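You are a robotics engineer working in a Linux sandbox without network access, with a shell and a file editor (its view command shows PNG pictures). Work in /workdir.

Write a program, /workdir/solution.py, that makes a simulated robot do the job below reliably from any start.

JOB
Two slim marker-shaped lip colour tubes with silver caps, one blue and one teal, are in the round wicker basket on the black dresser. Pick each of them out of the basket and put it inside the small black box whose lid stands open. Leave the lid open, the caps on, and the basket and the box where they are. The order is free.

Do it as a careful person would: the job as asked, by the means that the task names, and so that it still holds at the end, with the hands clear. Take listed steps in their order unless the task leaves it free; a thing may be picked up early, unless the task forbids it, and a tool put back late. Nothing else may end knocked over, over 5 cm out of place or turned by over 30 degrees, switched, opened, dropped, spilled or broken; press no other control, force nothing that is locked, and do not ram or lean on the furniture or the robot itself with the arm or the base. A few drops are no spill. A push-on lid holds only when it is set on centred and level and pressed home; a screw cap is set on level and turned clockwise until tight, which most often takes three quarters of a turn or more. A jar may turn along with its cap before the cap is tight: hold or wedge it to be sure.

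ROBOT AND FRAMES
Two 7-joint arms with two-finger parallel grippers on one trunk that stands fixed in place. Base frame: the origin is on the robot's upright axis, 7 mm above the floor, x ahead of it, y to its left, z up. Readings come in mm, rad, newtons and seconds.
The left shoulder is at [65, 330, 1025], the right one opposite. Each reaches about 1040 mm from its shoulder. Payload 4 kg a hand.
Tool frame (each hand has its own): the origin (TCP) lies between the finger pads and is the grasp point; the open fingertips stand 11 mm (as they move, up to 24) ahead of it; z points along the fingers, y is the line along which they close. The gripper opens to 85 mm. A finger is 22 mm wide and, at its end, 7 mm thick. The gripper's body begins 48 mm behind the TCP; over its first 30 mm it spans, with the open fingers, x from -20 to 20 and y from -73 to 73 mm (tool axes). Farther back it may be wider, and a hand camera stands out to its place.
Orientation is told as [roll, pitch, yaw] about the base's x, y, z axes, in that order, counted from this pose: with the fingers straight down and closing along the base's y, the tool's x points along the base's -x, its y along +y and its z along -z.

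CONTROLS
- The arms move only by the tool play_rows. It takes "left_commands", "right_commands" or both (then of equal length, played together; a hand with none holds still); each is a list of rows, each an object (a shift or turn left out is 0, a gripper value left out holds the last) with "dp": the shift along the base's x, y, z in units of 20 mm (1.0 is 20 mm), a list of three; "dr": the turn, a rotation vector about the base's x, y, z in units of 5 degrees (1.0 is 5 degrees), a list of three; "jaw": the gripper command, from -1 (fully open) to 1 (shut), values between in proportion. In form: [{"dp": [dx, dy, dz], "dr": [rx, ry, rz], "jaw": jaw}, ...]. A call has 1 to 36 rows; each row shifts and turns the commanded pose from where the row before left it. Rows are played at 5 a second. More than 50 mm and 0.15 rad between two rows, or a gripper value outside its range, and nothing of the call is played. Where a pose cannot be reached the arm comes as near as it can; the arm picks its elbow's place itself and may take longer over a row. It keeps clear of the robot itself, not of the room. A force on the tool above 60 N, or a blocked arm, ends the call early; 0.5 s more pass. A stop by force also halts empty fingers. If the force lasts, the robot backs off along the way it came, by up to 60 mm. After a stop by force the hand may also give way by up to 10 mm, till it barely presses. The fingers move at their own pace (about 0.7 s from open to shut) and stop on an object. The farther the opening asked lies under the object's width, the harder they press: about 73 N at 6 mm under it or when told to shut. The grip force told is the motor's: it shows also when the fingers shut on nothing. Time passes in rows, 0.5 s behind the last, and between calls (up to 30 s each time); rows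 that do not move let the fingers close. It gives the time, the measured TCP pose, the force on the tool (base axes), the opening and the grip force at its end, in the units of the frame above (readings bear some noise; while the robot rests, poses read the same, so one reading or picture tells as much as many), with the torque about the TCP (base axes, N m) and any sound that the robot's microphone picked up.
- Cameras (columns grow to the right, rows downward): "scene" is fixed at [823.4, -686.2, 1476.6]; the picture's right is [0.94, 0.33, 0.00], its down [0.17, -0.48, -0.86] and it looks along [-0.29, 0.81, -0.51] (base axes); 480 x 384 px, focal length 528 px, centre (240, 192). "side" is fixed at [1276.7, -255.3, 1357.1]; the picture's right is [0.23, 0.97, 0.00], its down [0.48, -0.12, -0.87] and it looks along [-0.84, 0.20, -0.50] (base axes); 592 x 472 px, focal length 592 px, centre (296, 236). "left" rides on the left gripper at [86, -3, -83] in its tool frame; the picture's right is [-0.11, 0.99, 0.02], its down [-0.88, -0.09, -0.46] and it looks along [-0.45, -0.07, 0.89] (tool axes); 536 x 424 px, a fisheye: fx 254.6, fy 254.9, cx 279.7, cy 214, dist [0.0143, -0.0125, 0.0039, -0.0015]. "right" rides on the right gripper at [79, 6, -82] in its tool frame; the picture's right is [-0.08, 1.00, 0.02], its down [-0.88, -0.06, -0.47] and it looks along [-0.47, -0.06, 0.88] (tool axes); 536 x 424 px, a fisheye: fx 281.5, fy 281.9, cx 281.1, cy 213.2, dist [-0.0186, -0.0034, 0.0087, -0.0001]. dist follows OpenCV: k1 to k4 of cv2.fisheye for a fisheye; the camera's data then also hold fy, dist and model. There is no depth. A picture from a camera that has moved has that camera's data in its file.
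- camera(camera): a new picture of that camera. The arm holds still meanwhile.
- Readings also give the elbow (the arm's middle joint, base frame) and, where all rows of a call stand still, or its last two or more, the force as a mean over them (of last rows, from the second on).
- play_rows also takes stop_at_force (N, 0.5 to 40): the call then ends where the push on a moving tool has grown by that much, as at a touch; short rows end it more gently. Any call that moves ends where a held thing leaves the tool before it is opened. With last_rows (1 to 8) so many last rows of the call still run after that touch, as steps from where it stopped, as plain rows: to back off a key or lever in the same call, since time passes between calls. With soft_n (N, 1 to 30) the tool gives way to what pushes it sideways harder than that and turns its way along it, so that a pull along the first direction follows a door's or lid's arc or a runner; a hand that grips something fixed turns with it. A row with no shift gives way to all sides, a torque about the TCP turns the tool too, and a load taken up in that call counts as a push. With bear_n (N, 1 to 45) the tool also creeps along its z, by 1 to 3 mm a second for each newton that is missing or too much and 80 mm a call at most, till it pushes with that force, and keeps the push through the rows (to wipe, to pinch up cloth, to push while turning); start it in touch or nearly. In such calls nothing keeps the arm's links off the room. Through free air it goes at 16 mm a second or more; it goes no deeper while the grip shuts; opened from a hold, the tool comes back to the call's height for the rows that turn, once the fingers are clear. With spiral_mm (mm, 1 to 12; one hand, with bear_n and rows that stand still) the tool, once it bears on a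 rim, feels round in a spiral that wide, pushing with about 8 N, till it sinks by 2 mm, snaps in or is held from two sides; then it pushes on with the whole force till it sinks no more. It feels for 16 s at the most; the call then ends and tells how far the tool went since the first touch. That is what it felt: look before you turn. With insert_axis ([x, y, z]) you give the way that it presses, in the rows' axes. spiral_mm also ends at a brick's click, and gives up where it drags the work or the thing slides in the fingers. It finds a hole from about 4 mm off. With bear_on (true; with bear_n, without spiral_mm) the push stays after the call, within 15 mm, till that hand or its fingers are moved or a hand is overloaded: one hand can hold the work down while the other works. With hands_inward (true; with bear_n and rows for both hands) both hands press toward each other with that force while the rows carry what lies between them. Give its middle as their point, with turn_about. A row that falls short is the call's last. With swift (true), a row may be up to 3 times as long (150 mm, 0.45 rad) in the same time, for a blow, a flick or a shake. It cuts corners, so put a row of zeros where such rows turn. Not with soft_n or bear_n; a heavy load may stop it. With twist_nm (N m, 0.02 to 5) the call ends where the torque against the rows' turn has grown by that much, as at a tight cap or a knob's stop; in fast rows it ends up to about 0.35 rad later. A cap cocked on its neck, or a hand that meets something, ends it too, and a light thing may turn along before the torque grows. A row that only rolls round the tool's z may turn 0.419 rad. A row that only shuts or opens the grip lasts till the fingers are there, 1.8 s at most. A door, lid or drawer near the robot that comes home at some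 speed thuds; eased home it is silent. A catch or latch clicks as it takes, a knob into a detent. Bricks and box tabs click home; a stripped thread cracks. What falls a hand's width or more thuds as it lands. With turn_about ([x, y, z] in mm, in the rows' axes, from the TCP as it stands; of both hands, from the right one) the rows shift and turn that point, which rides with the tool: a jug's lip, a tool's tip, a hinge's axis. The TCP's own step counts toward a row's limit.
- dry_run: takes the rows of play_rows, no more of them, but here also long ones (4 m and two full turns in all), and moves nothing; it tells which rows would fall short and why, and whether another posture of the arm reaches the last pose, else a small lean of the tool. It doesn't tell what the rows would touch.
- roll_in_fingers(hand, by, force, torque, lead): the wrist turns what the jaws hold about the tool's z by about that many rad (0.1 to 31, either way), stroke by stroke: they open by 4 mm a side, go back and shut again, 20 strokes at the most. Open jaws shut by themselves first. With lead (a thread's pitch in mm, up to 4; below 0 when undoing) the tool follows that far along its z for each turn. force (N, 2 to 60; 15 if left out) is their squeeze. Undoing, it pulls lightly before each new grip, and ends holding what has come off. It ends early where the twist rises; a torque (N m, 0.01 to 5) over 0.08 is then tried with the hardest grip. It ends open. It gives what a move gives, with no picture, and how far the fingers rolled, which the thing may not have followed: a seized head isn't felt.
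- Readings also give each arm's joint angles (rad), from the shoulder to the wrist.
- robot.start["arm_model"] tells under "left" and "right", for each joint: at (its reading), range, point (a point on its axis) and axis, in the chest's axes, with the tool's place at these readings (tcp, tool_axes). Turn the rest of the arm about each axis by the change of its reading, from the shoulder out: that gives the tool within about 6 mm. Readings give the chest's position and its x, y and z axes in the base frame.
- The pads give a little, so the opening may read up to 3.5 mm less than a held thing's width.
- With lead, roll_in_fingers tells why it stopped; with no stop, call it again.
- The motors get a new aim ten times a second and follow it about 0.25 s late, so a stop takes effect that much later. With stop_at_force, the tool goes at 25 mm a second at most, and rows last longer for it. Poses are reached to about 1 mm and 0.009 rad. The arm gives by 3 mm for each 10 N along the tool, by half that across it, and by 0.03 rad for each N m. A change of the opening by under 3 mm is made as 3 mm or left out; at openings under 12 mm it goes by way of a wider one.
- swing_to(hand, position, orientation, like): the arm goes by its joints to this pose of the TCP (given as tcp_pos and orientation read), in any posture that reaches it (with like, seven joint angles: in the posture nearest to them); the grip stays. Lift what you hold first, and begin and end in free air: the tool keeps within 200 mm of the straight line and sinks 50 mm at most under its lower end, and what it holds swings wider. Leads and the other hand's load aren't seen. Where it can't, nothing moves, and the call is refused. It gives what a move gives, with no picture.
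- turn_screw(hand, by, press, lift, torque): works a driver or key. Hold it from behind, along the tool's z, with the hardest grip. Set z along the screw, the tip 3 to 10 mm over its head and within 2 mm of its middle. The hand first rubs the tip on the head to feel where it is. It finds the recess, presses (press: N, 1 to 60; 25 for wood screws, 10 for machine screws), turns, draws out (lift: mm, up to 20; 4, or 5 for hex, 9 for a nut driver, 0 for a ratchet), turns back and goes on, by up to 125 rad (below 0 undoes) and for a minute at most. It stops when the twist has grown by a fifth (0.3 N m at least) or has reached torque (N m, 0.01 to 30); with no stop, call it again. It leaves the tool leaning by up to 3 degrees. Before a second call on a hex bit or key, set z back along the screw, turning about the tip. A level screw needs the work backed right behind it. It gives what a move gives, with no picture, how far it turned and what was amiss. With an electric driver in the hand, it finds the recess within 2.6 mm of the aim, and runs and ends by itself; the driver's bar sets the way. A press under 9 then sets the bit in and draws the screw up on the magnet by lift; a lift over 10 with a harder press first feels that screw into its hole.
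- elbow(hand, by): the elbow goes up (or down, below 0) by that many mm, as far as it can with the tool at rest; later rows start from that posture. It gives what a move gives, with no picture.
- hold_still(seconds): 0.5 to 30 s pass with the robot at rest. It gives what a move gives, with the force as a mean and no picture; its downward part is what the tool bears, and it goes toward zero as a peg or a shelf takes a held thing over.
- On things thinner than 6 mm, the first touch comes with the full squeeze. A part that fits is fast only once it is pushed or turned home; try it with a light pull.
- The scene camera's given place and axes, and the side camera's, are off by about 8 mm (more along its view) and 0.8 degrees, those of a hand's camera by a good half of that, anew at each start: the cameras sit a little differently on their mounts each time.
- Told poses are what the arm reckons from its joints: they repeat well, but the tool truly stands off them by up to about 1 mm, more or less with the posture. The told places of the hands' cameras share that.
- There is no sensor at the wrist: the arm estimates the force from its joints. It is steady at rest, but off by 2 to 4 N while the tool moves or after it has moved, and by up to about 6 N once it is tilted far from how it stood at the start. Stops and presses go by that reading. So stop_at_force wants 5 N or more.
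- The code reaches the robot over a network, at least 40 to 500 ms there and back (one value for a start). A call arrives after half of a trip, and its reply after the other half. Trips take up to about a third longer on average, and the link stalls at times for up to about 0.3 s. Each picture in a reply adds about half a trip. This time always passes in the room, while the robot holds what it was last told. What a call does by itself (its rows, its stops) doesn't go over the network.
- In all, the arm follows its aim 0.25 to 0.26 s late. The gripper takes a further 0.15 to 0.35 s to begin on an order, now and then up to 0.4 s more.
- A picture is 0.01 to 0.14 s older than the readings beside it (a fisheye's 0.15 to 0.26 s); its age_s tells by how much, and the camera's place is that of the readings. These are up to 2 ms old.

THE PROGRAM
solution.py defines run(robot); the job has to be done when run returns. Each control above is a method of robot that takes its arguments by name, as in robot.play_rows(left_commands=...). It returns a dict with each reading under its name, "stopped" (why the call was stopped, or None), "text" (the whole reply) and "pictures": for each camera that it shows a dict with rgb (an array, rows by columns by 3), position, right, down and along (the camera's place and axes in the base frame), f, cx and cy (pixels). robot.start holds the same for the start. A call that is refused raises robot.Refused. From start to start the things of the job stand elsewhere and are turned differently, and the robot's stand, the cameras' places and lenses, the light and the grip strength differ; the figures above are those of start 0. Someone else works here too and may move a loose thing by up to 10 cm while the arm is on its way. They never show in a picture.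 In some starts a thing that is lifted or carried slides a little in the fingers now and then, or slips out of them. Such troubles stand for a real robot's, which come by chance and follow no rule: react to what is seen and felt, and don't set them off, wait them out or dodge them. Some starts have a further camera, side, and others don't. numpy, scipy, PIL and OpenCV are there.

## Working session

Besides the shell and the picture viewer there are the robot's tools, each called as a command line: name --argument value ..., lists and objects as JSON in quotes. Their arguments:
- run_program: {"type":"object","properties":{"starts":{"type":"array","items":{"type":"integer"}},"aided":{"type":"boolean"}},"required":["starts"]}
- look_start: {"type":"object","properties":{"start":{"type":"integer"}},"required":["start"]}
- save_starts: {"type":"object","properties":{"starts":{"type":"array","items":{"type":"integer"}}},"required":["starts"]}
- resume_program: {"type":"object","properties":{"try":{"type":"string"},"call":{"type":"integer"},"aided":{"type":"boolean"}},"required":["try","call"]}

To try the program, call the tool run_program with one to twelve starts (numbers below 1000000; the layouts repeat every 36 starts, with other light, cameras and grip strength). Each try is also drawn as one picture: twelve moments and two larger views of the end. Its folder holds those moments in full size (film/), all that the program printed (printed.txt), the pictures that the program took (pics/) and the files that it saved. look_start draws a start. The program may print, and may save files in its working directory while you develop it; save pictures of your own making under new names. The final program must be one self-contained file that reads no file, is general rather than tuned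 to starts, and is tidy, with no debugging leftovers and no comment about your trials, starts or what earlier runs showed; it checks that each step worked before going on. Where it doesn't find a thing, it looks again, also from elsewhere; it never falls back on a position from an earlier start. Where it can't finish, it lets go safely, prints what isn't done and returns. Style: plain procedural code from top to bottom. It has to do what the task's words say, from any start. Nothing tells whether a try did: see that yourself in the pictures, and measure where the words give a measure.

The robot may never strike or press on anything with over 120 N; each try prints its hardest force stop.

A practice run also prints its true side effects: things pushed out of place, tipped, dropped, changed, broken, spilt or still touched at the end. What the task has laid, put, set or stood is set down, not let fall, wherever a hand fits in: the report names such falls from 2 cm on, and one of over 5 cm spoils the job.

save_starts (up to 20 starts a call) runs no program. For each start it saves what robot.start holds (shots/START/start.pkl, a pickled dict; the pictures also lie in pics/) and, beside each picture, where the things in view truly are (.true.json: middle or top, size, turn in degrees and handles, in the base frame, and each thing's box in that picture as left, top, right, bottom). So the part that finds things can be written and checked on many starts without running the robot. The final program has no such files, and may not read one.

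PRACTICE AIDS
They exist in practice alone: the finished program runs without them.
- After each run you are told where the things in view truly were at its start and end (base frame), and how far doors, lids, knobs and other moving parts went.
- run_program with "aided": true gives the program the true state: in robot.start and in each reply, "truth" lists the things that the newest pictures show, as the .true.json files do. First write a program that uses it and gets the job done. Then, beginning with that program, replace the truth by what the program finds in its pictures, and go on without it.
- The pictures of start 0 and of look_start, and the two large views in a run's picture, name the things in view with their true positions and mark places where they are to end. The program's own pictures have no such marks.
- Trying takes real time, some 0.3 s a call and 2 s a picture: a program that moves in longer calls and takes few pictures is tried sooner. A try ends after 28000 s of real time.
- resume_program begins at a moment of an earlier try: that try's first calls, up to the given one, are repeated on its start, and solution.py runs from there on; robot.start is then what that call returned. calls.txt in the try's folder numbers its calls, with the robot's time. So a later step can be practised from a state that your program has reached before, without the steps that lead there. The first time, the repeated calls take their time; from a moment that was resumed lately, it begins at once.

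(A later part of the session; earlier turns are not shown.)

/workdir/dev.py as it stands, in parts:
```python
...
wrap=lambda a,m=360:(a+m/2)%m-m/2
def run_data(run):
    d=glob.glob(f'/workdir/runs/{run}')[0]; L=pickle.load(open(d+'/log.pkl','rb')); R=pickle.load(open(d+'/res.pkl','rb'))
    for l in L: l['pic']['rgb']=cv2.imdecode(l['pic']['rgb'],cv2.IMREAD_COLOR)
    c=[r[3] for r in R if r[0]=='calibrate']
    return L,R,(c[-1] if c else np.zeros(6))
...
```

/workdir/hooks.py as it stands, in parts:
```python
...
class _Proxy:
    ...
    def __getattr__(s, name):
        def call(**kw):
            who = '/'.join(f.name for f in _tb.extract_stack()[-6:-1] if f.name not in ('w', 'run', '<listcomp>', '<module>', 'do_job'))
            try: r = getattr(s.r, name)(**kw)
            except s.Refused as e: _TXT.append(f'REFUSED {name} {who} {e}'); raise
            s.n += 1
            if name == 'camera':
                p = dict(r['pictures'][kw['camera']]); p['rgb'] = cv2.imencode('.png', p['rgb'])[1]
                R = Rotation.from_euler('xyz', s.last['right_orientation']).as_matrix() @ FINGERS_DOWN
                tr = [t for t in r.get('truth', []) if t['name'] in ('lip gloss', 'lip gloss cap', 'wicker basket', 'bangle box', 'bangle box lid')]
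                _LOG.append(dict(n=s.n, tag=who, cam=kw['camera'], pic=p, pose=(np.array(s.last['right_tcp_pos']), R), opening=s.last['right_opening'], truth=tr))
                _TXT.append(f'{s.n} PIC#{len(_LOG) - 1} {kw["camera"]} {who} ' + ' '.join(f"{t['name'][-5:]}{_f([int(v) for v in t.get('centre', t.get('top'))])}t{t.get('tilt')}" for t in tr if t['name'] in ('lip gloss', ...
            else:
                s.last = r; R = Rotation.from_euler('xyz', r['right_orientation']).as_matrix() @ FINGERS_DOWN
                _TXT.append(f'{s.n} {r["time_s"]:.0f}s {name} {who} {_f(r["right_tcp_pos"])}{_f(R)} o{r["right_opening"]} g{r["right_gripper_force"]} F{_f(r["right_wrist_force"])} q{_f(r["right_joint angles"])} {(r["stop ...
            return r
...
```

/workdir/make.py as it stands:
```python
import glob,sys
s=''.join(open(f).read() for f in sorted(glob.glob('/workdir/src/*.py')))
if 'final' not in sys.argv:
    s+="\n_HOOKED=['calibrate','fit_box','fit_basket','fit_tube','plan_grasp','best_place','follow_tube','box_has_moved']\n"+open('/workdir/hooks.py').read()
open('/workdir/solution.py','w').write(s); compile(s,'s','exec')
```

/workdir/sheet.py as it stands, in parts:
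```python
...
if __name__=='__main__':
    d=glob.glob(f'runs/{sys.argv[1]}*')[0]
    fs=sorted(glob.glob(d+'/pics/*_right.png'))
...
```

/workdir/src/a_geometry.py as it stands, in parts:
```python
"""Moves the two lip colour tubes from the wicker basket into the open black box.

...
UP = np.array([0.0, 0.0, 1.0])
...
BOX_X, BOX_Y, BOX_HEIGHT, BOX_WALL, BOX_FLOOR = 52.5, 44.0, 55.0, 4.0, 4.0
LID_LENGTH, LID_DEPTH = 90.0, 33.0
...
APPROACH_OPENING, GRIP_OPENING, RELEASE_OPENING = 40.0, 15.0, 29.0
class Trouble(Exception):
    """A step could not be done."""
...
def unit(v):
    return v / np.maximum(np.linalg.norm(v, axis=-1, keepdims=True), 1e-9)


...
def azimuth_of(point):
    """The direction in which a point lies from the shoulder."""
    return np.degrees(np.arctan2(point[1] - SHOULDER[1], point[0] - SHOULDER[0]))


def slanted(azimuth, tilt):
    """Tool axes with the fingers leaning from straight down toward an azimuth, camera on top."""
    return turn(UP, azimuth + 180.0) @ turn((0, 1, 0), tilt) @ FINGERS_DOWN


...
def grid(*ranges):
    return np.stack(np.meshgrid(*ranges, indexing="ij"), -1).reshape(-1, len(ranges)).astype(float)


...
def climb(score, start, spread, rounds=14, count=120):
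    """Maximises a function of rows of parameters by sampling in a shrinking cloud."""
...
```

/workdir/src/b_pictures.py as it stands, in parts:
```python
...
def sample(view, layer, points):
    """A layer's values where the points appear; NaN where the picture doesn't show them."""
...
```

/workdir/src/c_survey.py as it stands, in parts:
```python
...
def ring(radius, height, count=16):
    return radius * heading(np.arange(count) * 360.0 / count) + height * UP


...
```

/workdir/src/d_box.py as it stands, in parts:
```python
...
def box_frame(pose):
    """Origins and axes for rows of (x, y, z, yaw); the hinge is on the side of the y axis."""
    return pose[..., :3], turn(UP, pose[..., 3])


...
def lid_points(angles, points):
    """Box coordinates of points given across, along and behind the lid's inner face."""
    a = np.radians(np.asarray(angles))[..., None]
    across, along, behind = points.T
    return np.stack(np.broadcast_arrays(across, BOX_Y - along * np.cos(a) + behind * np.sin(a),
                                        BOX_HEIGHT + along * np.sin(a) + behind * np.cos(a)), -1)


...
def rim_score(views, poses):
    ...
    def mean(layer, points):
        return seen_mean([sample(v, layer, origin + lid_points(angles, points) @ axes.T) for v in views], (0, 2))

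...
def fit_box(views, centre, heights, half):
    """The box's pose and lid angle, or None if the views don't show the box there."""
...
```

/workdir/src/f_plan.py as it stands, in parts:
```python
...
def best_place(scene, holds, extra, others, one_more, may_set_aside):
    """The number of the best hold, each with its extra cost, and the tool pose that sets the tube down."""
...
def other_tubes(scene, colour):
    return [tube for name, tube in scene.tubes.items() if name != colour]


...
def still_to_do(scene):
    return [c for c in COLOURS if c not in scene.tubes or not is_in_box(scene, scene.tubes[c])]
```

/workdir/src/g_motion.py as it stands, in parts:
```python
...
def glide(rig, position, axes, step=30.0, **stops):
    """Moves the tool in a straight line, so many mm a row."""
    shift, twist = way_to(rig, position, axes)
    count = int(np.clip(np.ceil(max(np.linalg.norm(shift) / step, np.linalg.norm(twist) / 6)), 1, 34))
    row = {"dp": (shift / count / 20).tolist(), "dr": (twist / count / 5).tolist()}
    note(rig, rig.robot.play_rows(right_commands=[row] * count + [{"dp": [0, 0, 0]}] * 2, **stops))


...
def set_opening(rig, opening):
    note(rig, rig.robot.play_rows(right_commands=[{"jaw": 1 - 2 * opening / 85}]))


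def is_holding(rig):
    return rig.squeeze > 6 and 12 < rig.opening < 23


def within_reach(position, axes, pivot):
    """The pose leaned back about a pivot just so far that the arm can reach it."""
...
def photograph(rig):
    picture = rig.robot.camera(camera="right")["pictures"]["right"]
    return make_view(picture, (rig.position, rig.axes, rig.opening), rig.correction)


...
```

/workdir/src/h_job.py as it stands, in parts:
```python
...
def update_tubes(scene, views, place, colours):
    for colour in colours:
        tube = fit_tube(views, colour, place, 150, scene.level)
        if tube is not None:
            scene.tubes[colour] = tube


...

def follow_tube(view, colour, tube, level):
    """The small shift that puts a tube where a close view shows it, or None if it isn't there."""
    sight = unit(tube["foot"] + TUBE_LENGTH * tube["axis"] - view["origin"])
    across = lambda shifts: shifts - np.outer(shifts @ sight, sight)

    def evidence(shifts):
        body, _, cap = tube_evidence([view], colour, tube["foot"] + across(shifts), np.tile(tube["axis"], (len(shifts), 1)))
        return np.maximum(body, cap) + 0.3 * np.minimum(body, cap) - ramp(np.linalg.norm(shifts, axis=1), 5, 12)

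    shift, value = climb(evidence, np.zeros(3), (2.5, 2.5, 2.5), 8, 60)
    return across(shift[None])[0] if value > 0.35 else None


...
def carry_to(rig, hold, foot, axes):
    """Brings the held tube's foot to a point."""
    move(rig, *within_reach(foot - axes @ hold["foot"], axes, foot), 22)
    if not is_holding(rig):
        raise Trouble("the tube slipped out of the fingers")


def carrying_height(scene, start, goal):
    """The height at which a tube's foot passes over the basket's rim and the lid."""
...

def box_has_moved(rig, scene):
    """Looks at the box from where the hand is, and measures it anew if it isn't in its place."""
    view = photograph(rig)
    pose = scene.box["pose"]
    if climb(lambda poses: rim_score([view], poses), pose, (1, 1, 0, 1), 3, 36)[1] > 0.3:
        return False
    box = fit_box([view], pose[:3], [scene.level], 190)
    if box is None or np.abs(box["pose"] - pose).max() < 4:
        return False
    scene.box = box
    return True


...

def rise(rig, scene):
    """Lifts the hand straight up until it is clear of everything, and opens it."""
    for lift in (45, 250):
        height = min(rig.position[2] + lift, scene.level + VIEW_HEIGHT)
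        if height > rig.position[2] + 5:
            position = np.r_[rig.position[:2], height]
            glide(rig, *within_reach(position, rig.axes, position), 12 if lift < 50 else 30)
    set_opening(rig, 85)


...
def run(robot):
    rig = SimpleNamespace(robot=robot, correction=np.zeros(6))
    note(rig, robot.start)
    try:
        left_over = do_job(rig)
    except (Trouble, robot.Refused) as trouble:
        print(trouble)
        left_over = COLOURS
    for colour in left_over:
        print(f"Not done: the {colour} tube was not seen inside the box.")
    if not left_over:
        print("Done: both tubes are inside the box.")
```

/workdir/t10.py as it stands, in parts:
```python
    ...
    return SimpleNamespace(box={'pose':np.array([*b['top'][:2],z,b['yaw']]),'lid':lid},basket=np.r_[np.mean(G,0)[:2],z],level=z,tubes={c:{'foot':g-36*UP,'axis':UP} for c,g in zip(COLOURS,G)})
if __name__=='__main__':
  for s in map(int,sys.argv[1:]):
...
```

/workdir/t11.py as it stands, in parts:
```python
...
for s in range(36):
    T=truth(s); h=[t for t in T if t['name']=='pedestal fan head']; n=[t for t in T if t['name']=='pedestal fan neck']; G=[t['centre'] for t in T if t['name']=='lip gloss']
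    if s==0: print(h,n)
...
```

View /workdir/pics/s.png

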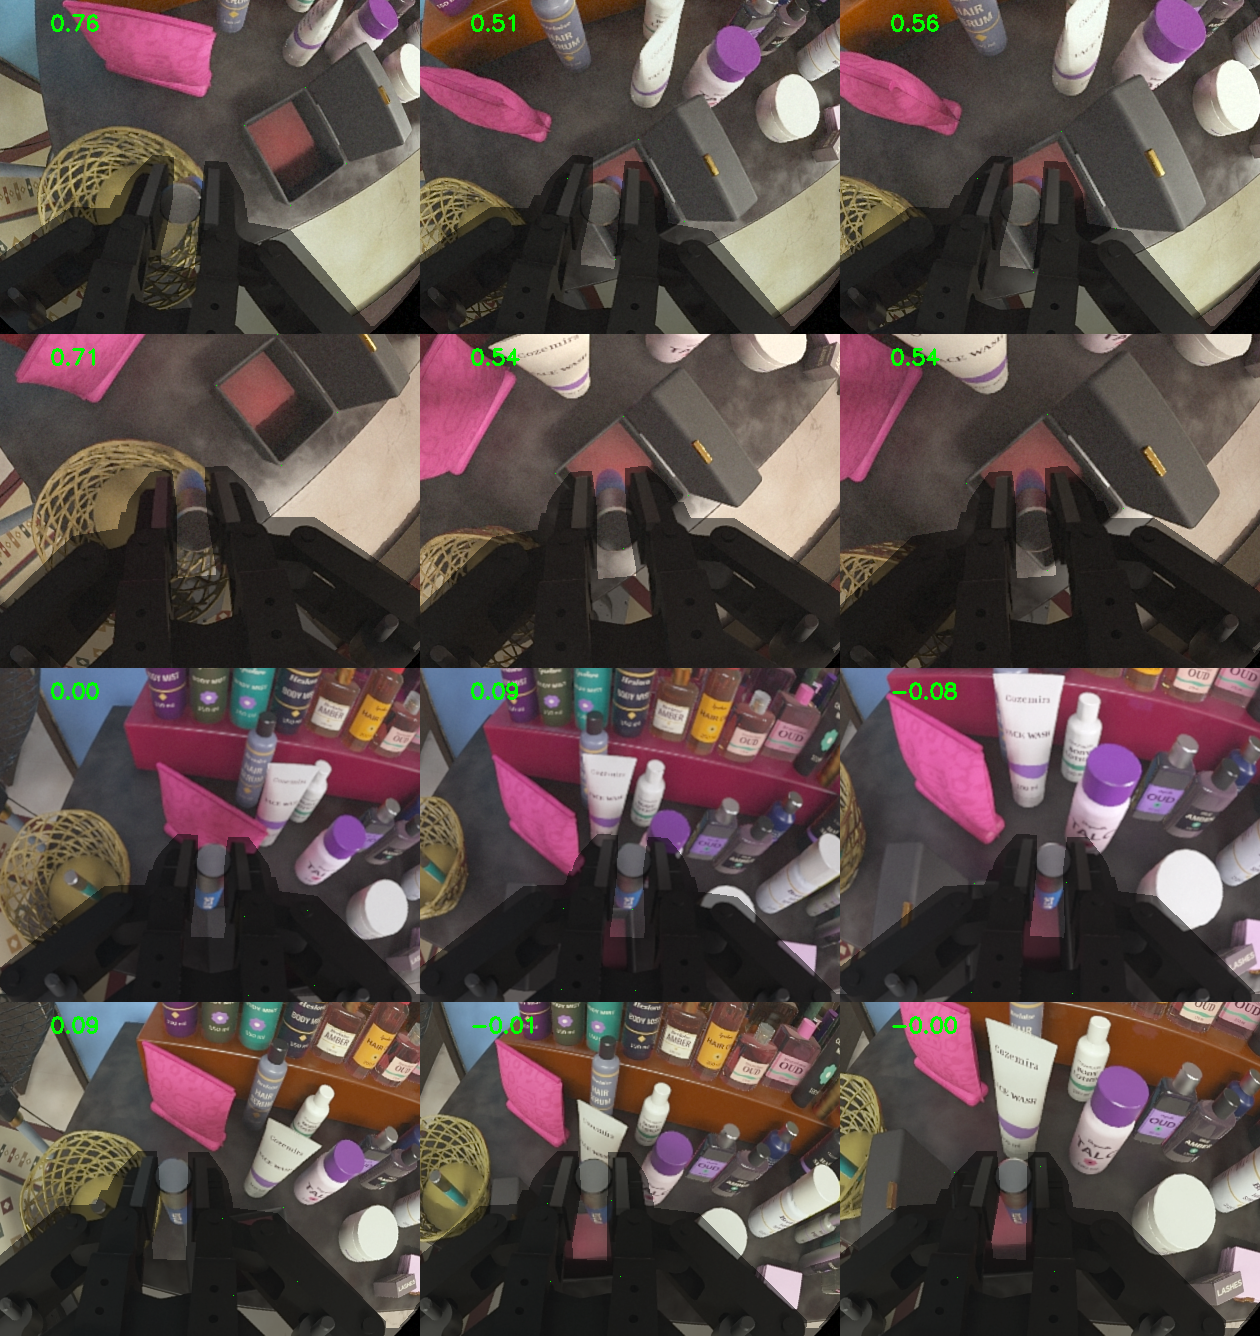

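```bash
cd /workdir && python3 - <<'E'
s=open('src/h_job.py').read()
a=s.index('def box_has_moved'); b=s.index('def rise(')
s=s[:a]+'''def box_seems_moved(view, box):
    """Whether a view that should show the box's rim or latch in their places fails to."""
    origin, axes = box_frame(box["pose"])
    rim = origin + ring(1, 0, 40).clip(-0.7, 0.7) / 0.7 * (BOX_X, BOX_Y, 0) @ axes.T + BOX_HEIGHT * UP
    in_view = np.isfinite(sample(view, "light", rim)).mean()
    rim_seen = climb(lambda poses: rim_score([view], poses), box["pose"], (1, 1, 0, 1), 3, 36)[1]
    latch = origin + lid_points(box["lid"], grid((-5, 0, 5), [LID_LENGTH], (0, 3, 6))) @ axes.T
    latch = sample(view, "gold", latch)
    if rim_seen > 0.3 * min(in_view / 0.75, 1) + 0.05 or (latch > 0.5).sum() >= 2:
        return False
    return in_view > 0.4 or np.isfinite(latch).all()


def remeasure_box(rig, scene, hold, foot):
    """Looks at the box from beside it with the tube in hand; tells whether it has been moved."""
    axes = slanted(azimuth_of(foot) - 15, 35.0) if 15 < hold["slant"] < 65 else rig.axes
    carry_to(rig, hold, foot, axes)
    box = fit_box([photograph(rig)], scene.box["pose"][:3], [scene.level], 190)
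    if box is None:
        return False
    shift = box["pose"] - scene.box["pose"]
    if np.linalg.norm(shift[:2]) < 4 and abs((shift[3] + 90) % 180 - 90) < 4:
        return False
    scene.box = box
    return True


def lower(rig, hold, position, axes):
    """Lowers the tube until it is felt to stand; tells whether it got down to the floor."""
    spot = position + axes @ hold["foot"]
    height = lambda: (rig.position + rig.axes @ hold["foot"] - spot)[2]
    glide(rig, *within_reach(position + 14 * UP, axes, spot + 14 * UP), 8, stop_at_force=9)
    for force in (5, 9):
        if is_holding(rig) and 4 < height() < 30:
            glide(rig, position - 7 * UP, axes, 2.5, stop_at_force=force)
    if not is_holding(rig):
        raise Trouble("the tube slipped out of the fingers")
    return height() < 15


def set_down(rig, scene, colour, hold):
    """Carries the held tube to its spot, stands it there and lets it go."""
    others = other_tubes(scene, colour)
    for attempt in range(5):
        _, _, position, axes = best_place(scene, [hold], [0], others, len(still_to_do(scene)) > 1, True)
        spot, start = position + axes @ hold["foot"], rig.position + rig.axes @ hold["foot"]
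        high = carrying_height(scene, start, spot)
        carry_to(rig, hold, np.r_[start[:2], high], rig.axes)
        photograph(rig)
        beside = scene.box["pose"][:3] + 130 * unit(scene.basket - scene.box["pose"][:3])
        if remeasure_box(rig, scene, hold, np.r_[beside[:2], high]):
            continue
        for height in (high, spot[2] + BOX_HEIGHT + 18):
            carry_to(rig, hold, np.r_[spot[:2], height], axes)
            doubt = box_seems_moved(photograph(rig), scene.box) and attempt < 2
            if doubt:
                break
        if not doubt and lower(rig, hold, position, axes):
            photograph(rig)
            set_opening(rig, RELEASE_OPENING)
            scene.tubes[colour] = {"foot": spot, "axis": UP}
            return
    raise Trouble(f"the {colour} tube could not be lowered into the box")


'''+s[b:]
open('src/h_job.py','w').write(s)
s=open('make.py').read().replace("'box_has_moved'","'box_seems_moved','remeasure_box'"); open('make.py','w').write(s)
E
python3 make.py; cat > rep.py <<'E'
from dev import *
import sys,re
def true_tubes(l):
    G=[t for t in l['truth'] if t['name']=='lip gloss']; C=[np.array(t['centre']) for t in l['truth'] if t['name']=='lip gloss cap']; out=[]
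    for g in G:
        c=np.array(g['centre']); k=[x for x in C if 40<np.linalg.norm(x-c)<49]
        a=unit(k[0]-c) if k else (UP if not g.get('tilt') else None)
        if g.get('tilt')==0: a=UP
        out.append((c,a,g.get('tilt')))
    return out
if __name__=='__main__':
  for d in sorted(glob.glob(f'runs/{sys.argv[1]}*'),key=lambda d:int(d.split('start')[1])):
    L,R,c=run_data(d.split('/')[1]); s=int(d.split('start')[1]); txt=open(d+'/log.txt').read()
    o=f'{s}({s%36})'
    boxes={tuple(t['top']) for l in L for t in l['truth'] if t['name']=='bangle box' and 'top' in t}
    bas={tuple(t['centre']) for l in L for t in l['truth'] if t['name']=='wicker basket'}
    if len(boxes)>1: o+=f' BOXMOVED{sorted(boxes)}'
    if len(bas)>1: o+=f' BASKETMOVED{sorted(bas)}'
    be=[];te=[];sc=[];bs=[]
    for name,n,a,r in R:
        tr=[t for l in L[max(n-4,0):n] for t in l['truth']]
        if name=='fit_box' and r is not None and n>8:
            b=[t for t in tr if t['name']=='bangle box' and 'top' in t]
            if b: be.append(np.r_[r['pose'][:3]+[0,0,4]-b[-1]['top'],wrap(r['pose'][3]-b[-1]['yaw'])]); bs.append(r['score'])
        if name=='fit_box' and r is None: o+=f' nobox@{n}'
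        if name=='fit_tube':
            if r is None: o+=f' no{a[0]}@{n}'; continue
            G=[t for t in tr if t['name']=='lip gloss']; sc.append(r['score'])
            if G:
                g=min(G,key=lambda t:np.linalg.norm(r['foot']+36*r['axis']-t['centre'])); e=r['foot']+36*r['axis']-g['centre']; te.append(e)
                tl=np.degrees(np.arccos(r['axis'][2]))
                if np.linalg.norm(e[:2])>3.5 or abs(tl-g['tilt'])>3 or g['tilt']>3: o+=f' TUBE@{n}{e} tilt{tl:.0f}/{g["tilt"]}'
        if name in('box_seems_moved','remeasure_box') and r: o+=f' {name}@{n}'
        if name=='follow_tube' and r is None: o+=f' nofollow@{n}'
    mx=lambda E:np.array(E)[np.abs(E).argmax(0),range(len(E[0]))].round(1) if len(E) else None
    o+=f' box{mx(be)} {min(bs,default=0):.2f} tube{mx(te)} {min(sc,default=0):.2f}'
    ref=None; sl=[]
    for k,l in enumerate(L):
        if not(12<l['opening']<23): ref=None; continue
        p,A=l['pose']; G=[g for g in true_tubes(l) if np.linalg.norm(g[0]-p)<80 and abs((g[0]-p)@A[:,1])<8]
        if not G: continue
        x=(G[0][0]-p)@A
        if ref is None: ref=x
        elif np.linalg.norm(x-ref)>2.5: sl.append(f'{k}:{(x-ref).round()}t{G[0][2]}')
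    if sl: o+=' SLIDE '+' '.join(sl)
    o+=' '+' '.join(sorted(set(re.findall(r'REFUSED \S+|left the tool|Traceback',txt))))
    print(re.sub(r' +',' ',o),'|',open(d+'/printed.txt').read().replace('Done: both tubes are inside the box.','ok').strip().replace('\n','; ')[-200:])
E
python3 rep.py 006
```

```text
72(0) box[-0.4 -1.3 0.6 0.9] 0.68 tube[ 1. -0.8 -2.2] 1.17  | ok
74(2) box[-1.2 -0.2 -1. -0.3] 0.62 tube[-1.3 0.9 -1.8] 1.04  | ok
75(3) nobox@16 nobox@17 nobox@18 nobox@28 box[ 1.2 1. -2.3 -0.4] 0.64 tube[ 0.9 1.5 -1.2] 1.51  | ok
95(23) nobox@16 nobox@17 nobox@18 nobox@29 boxNone 0.00 tubeNone 1.37  | ok
```

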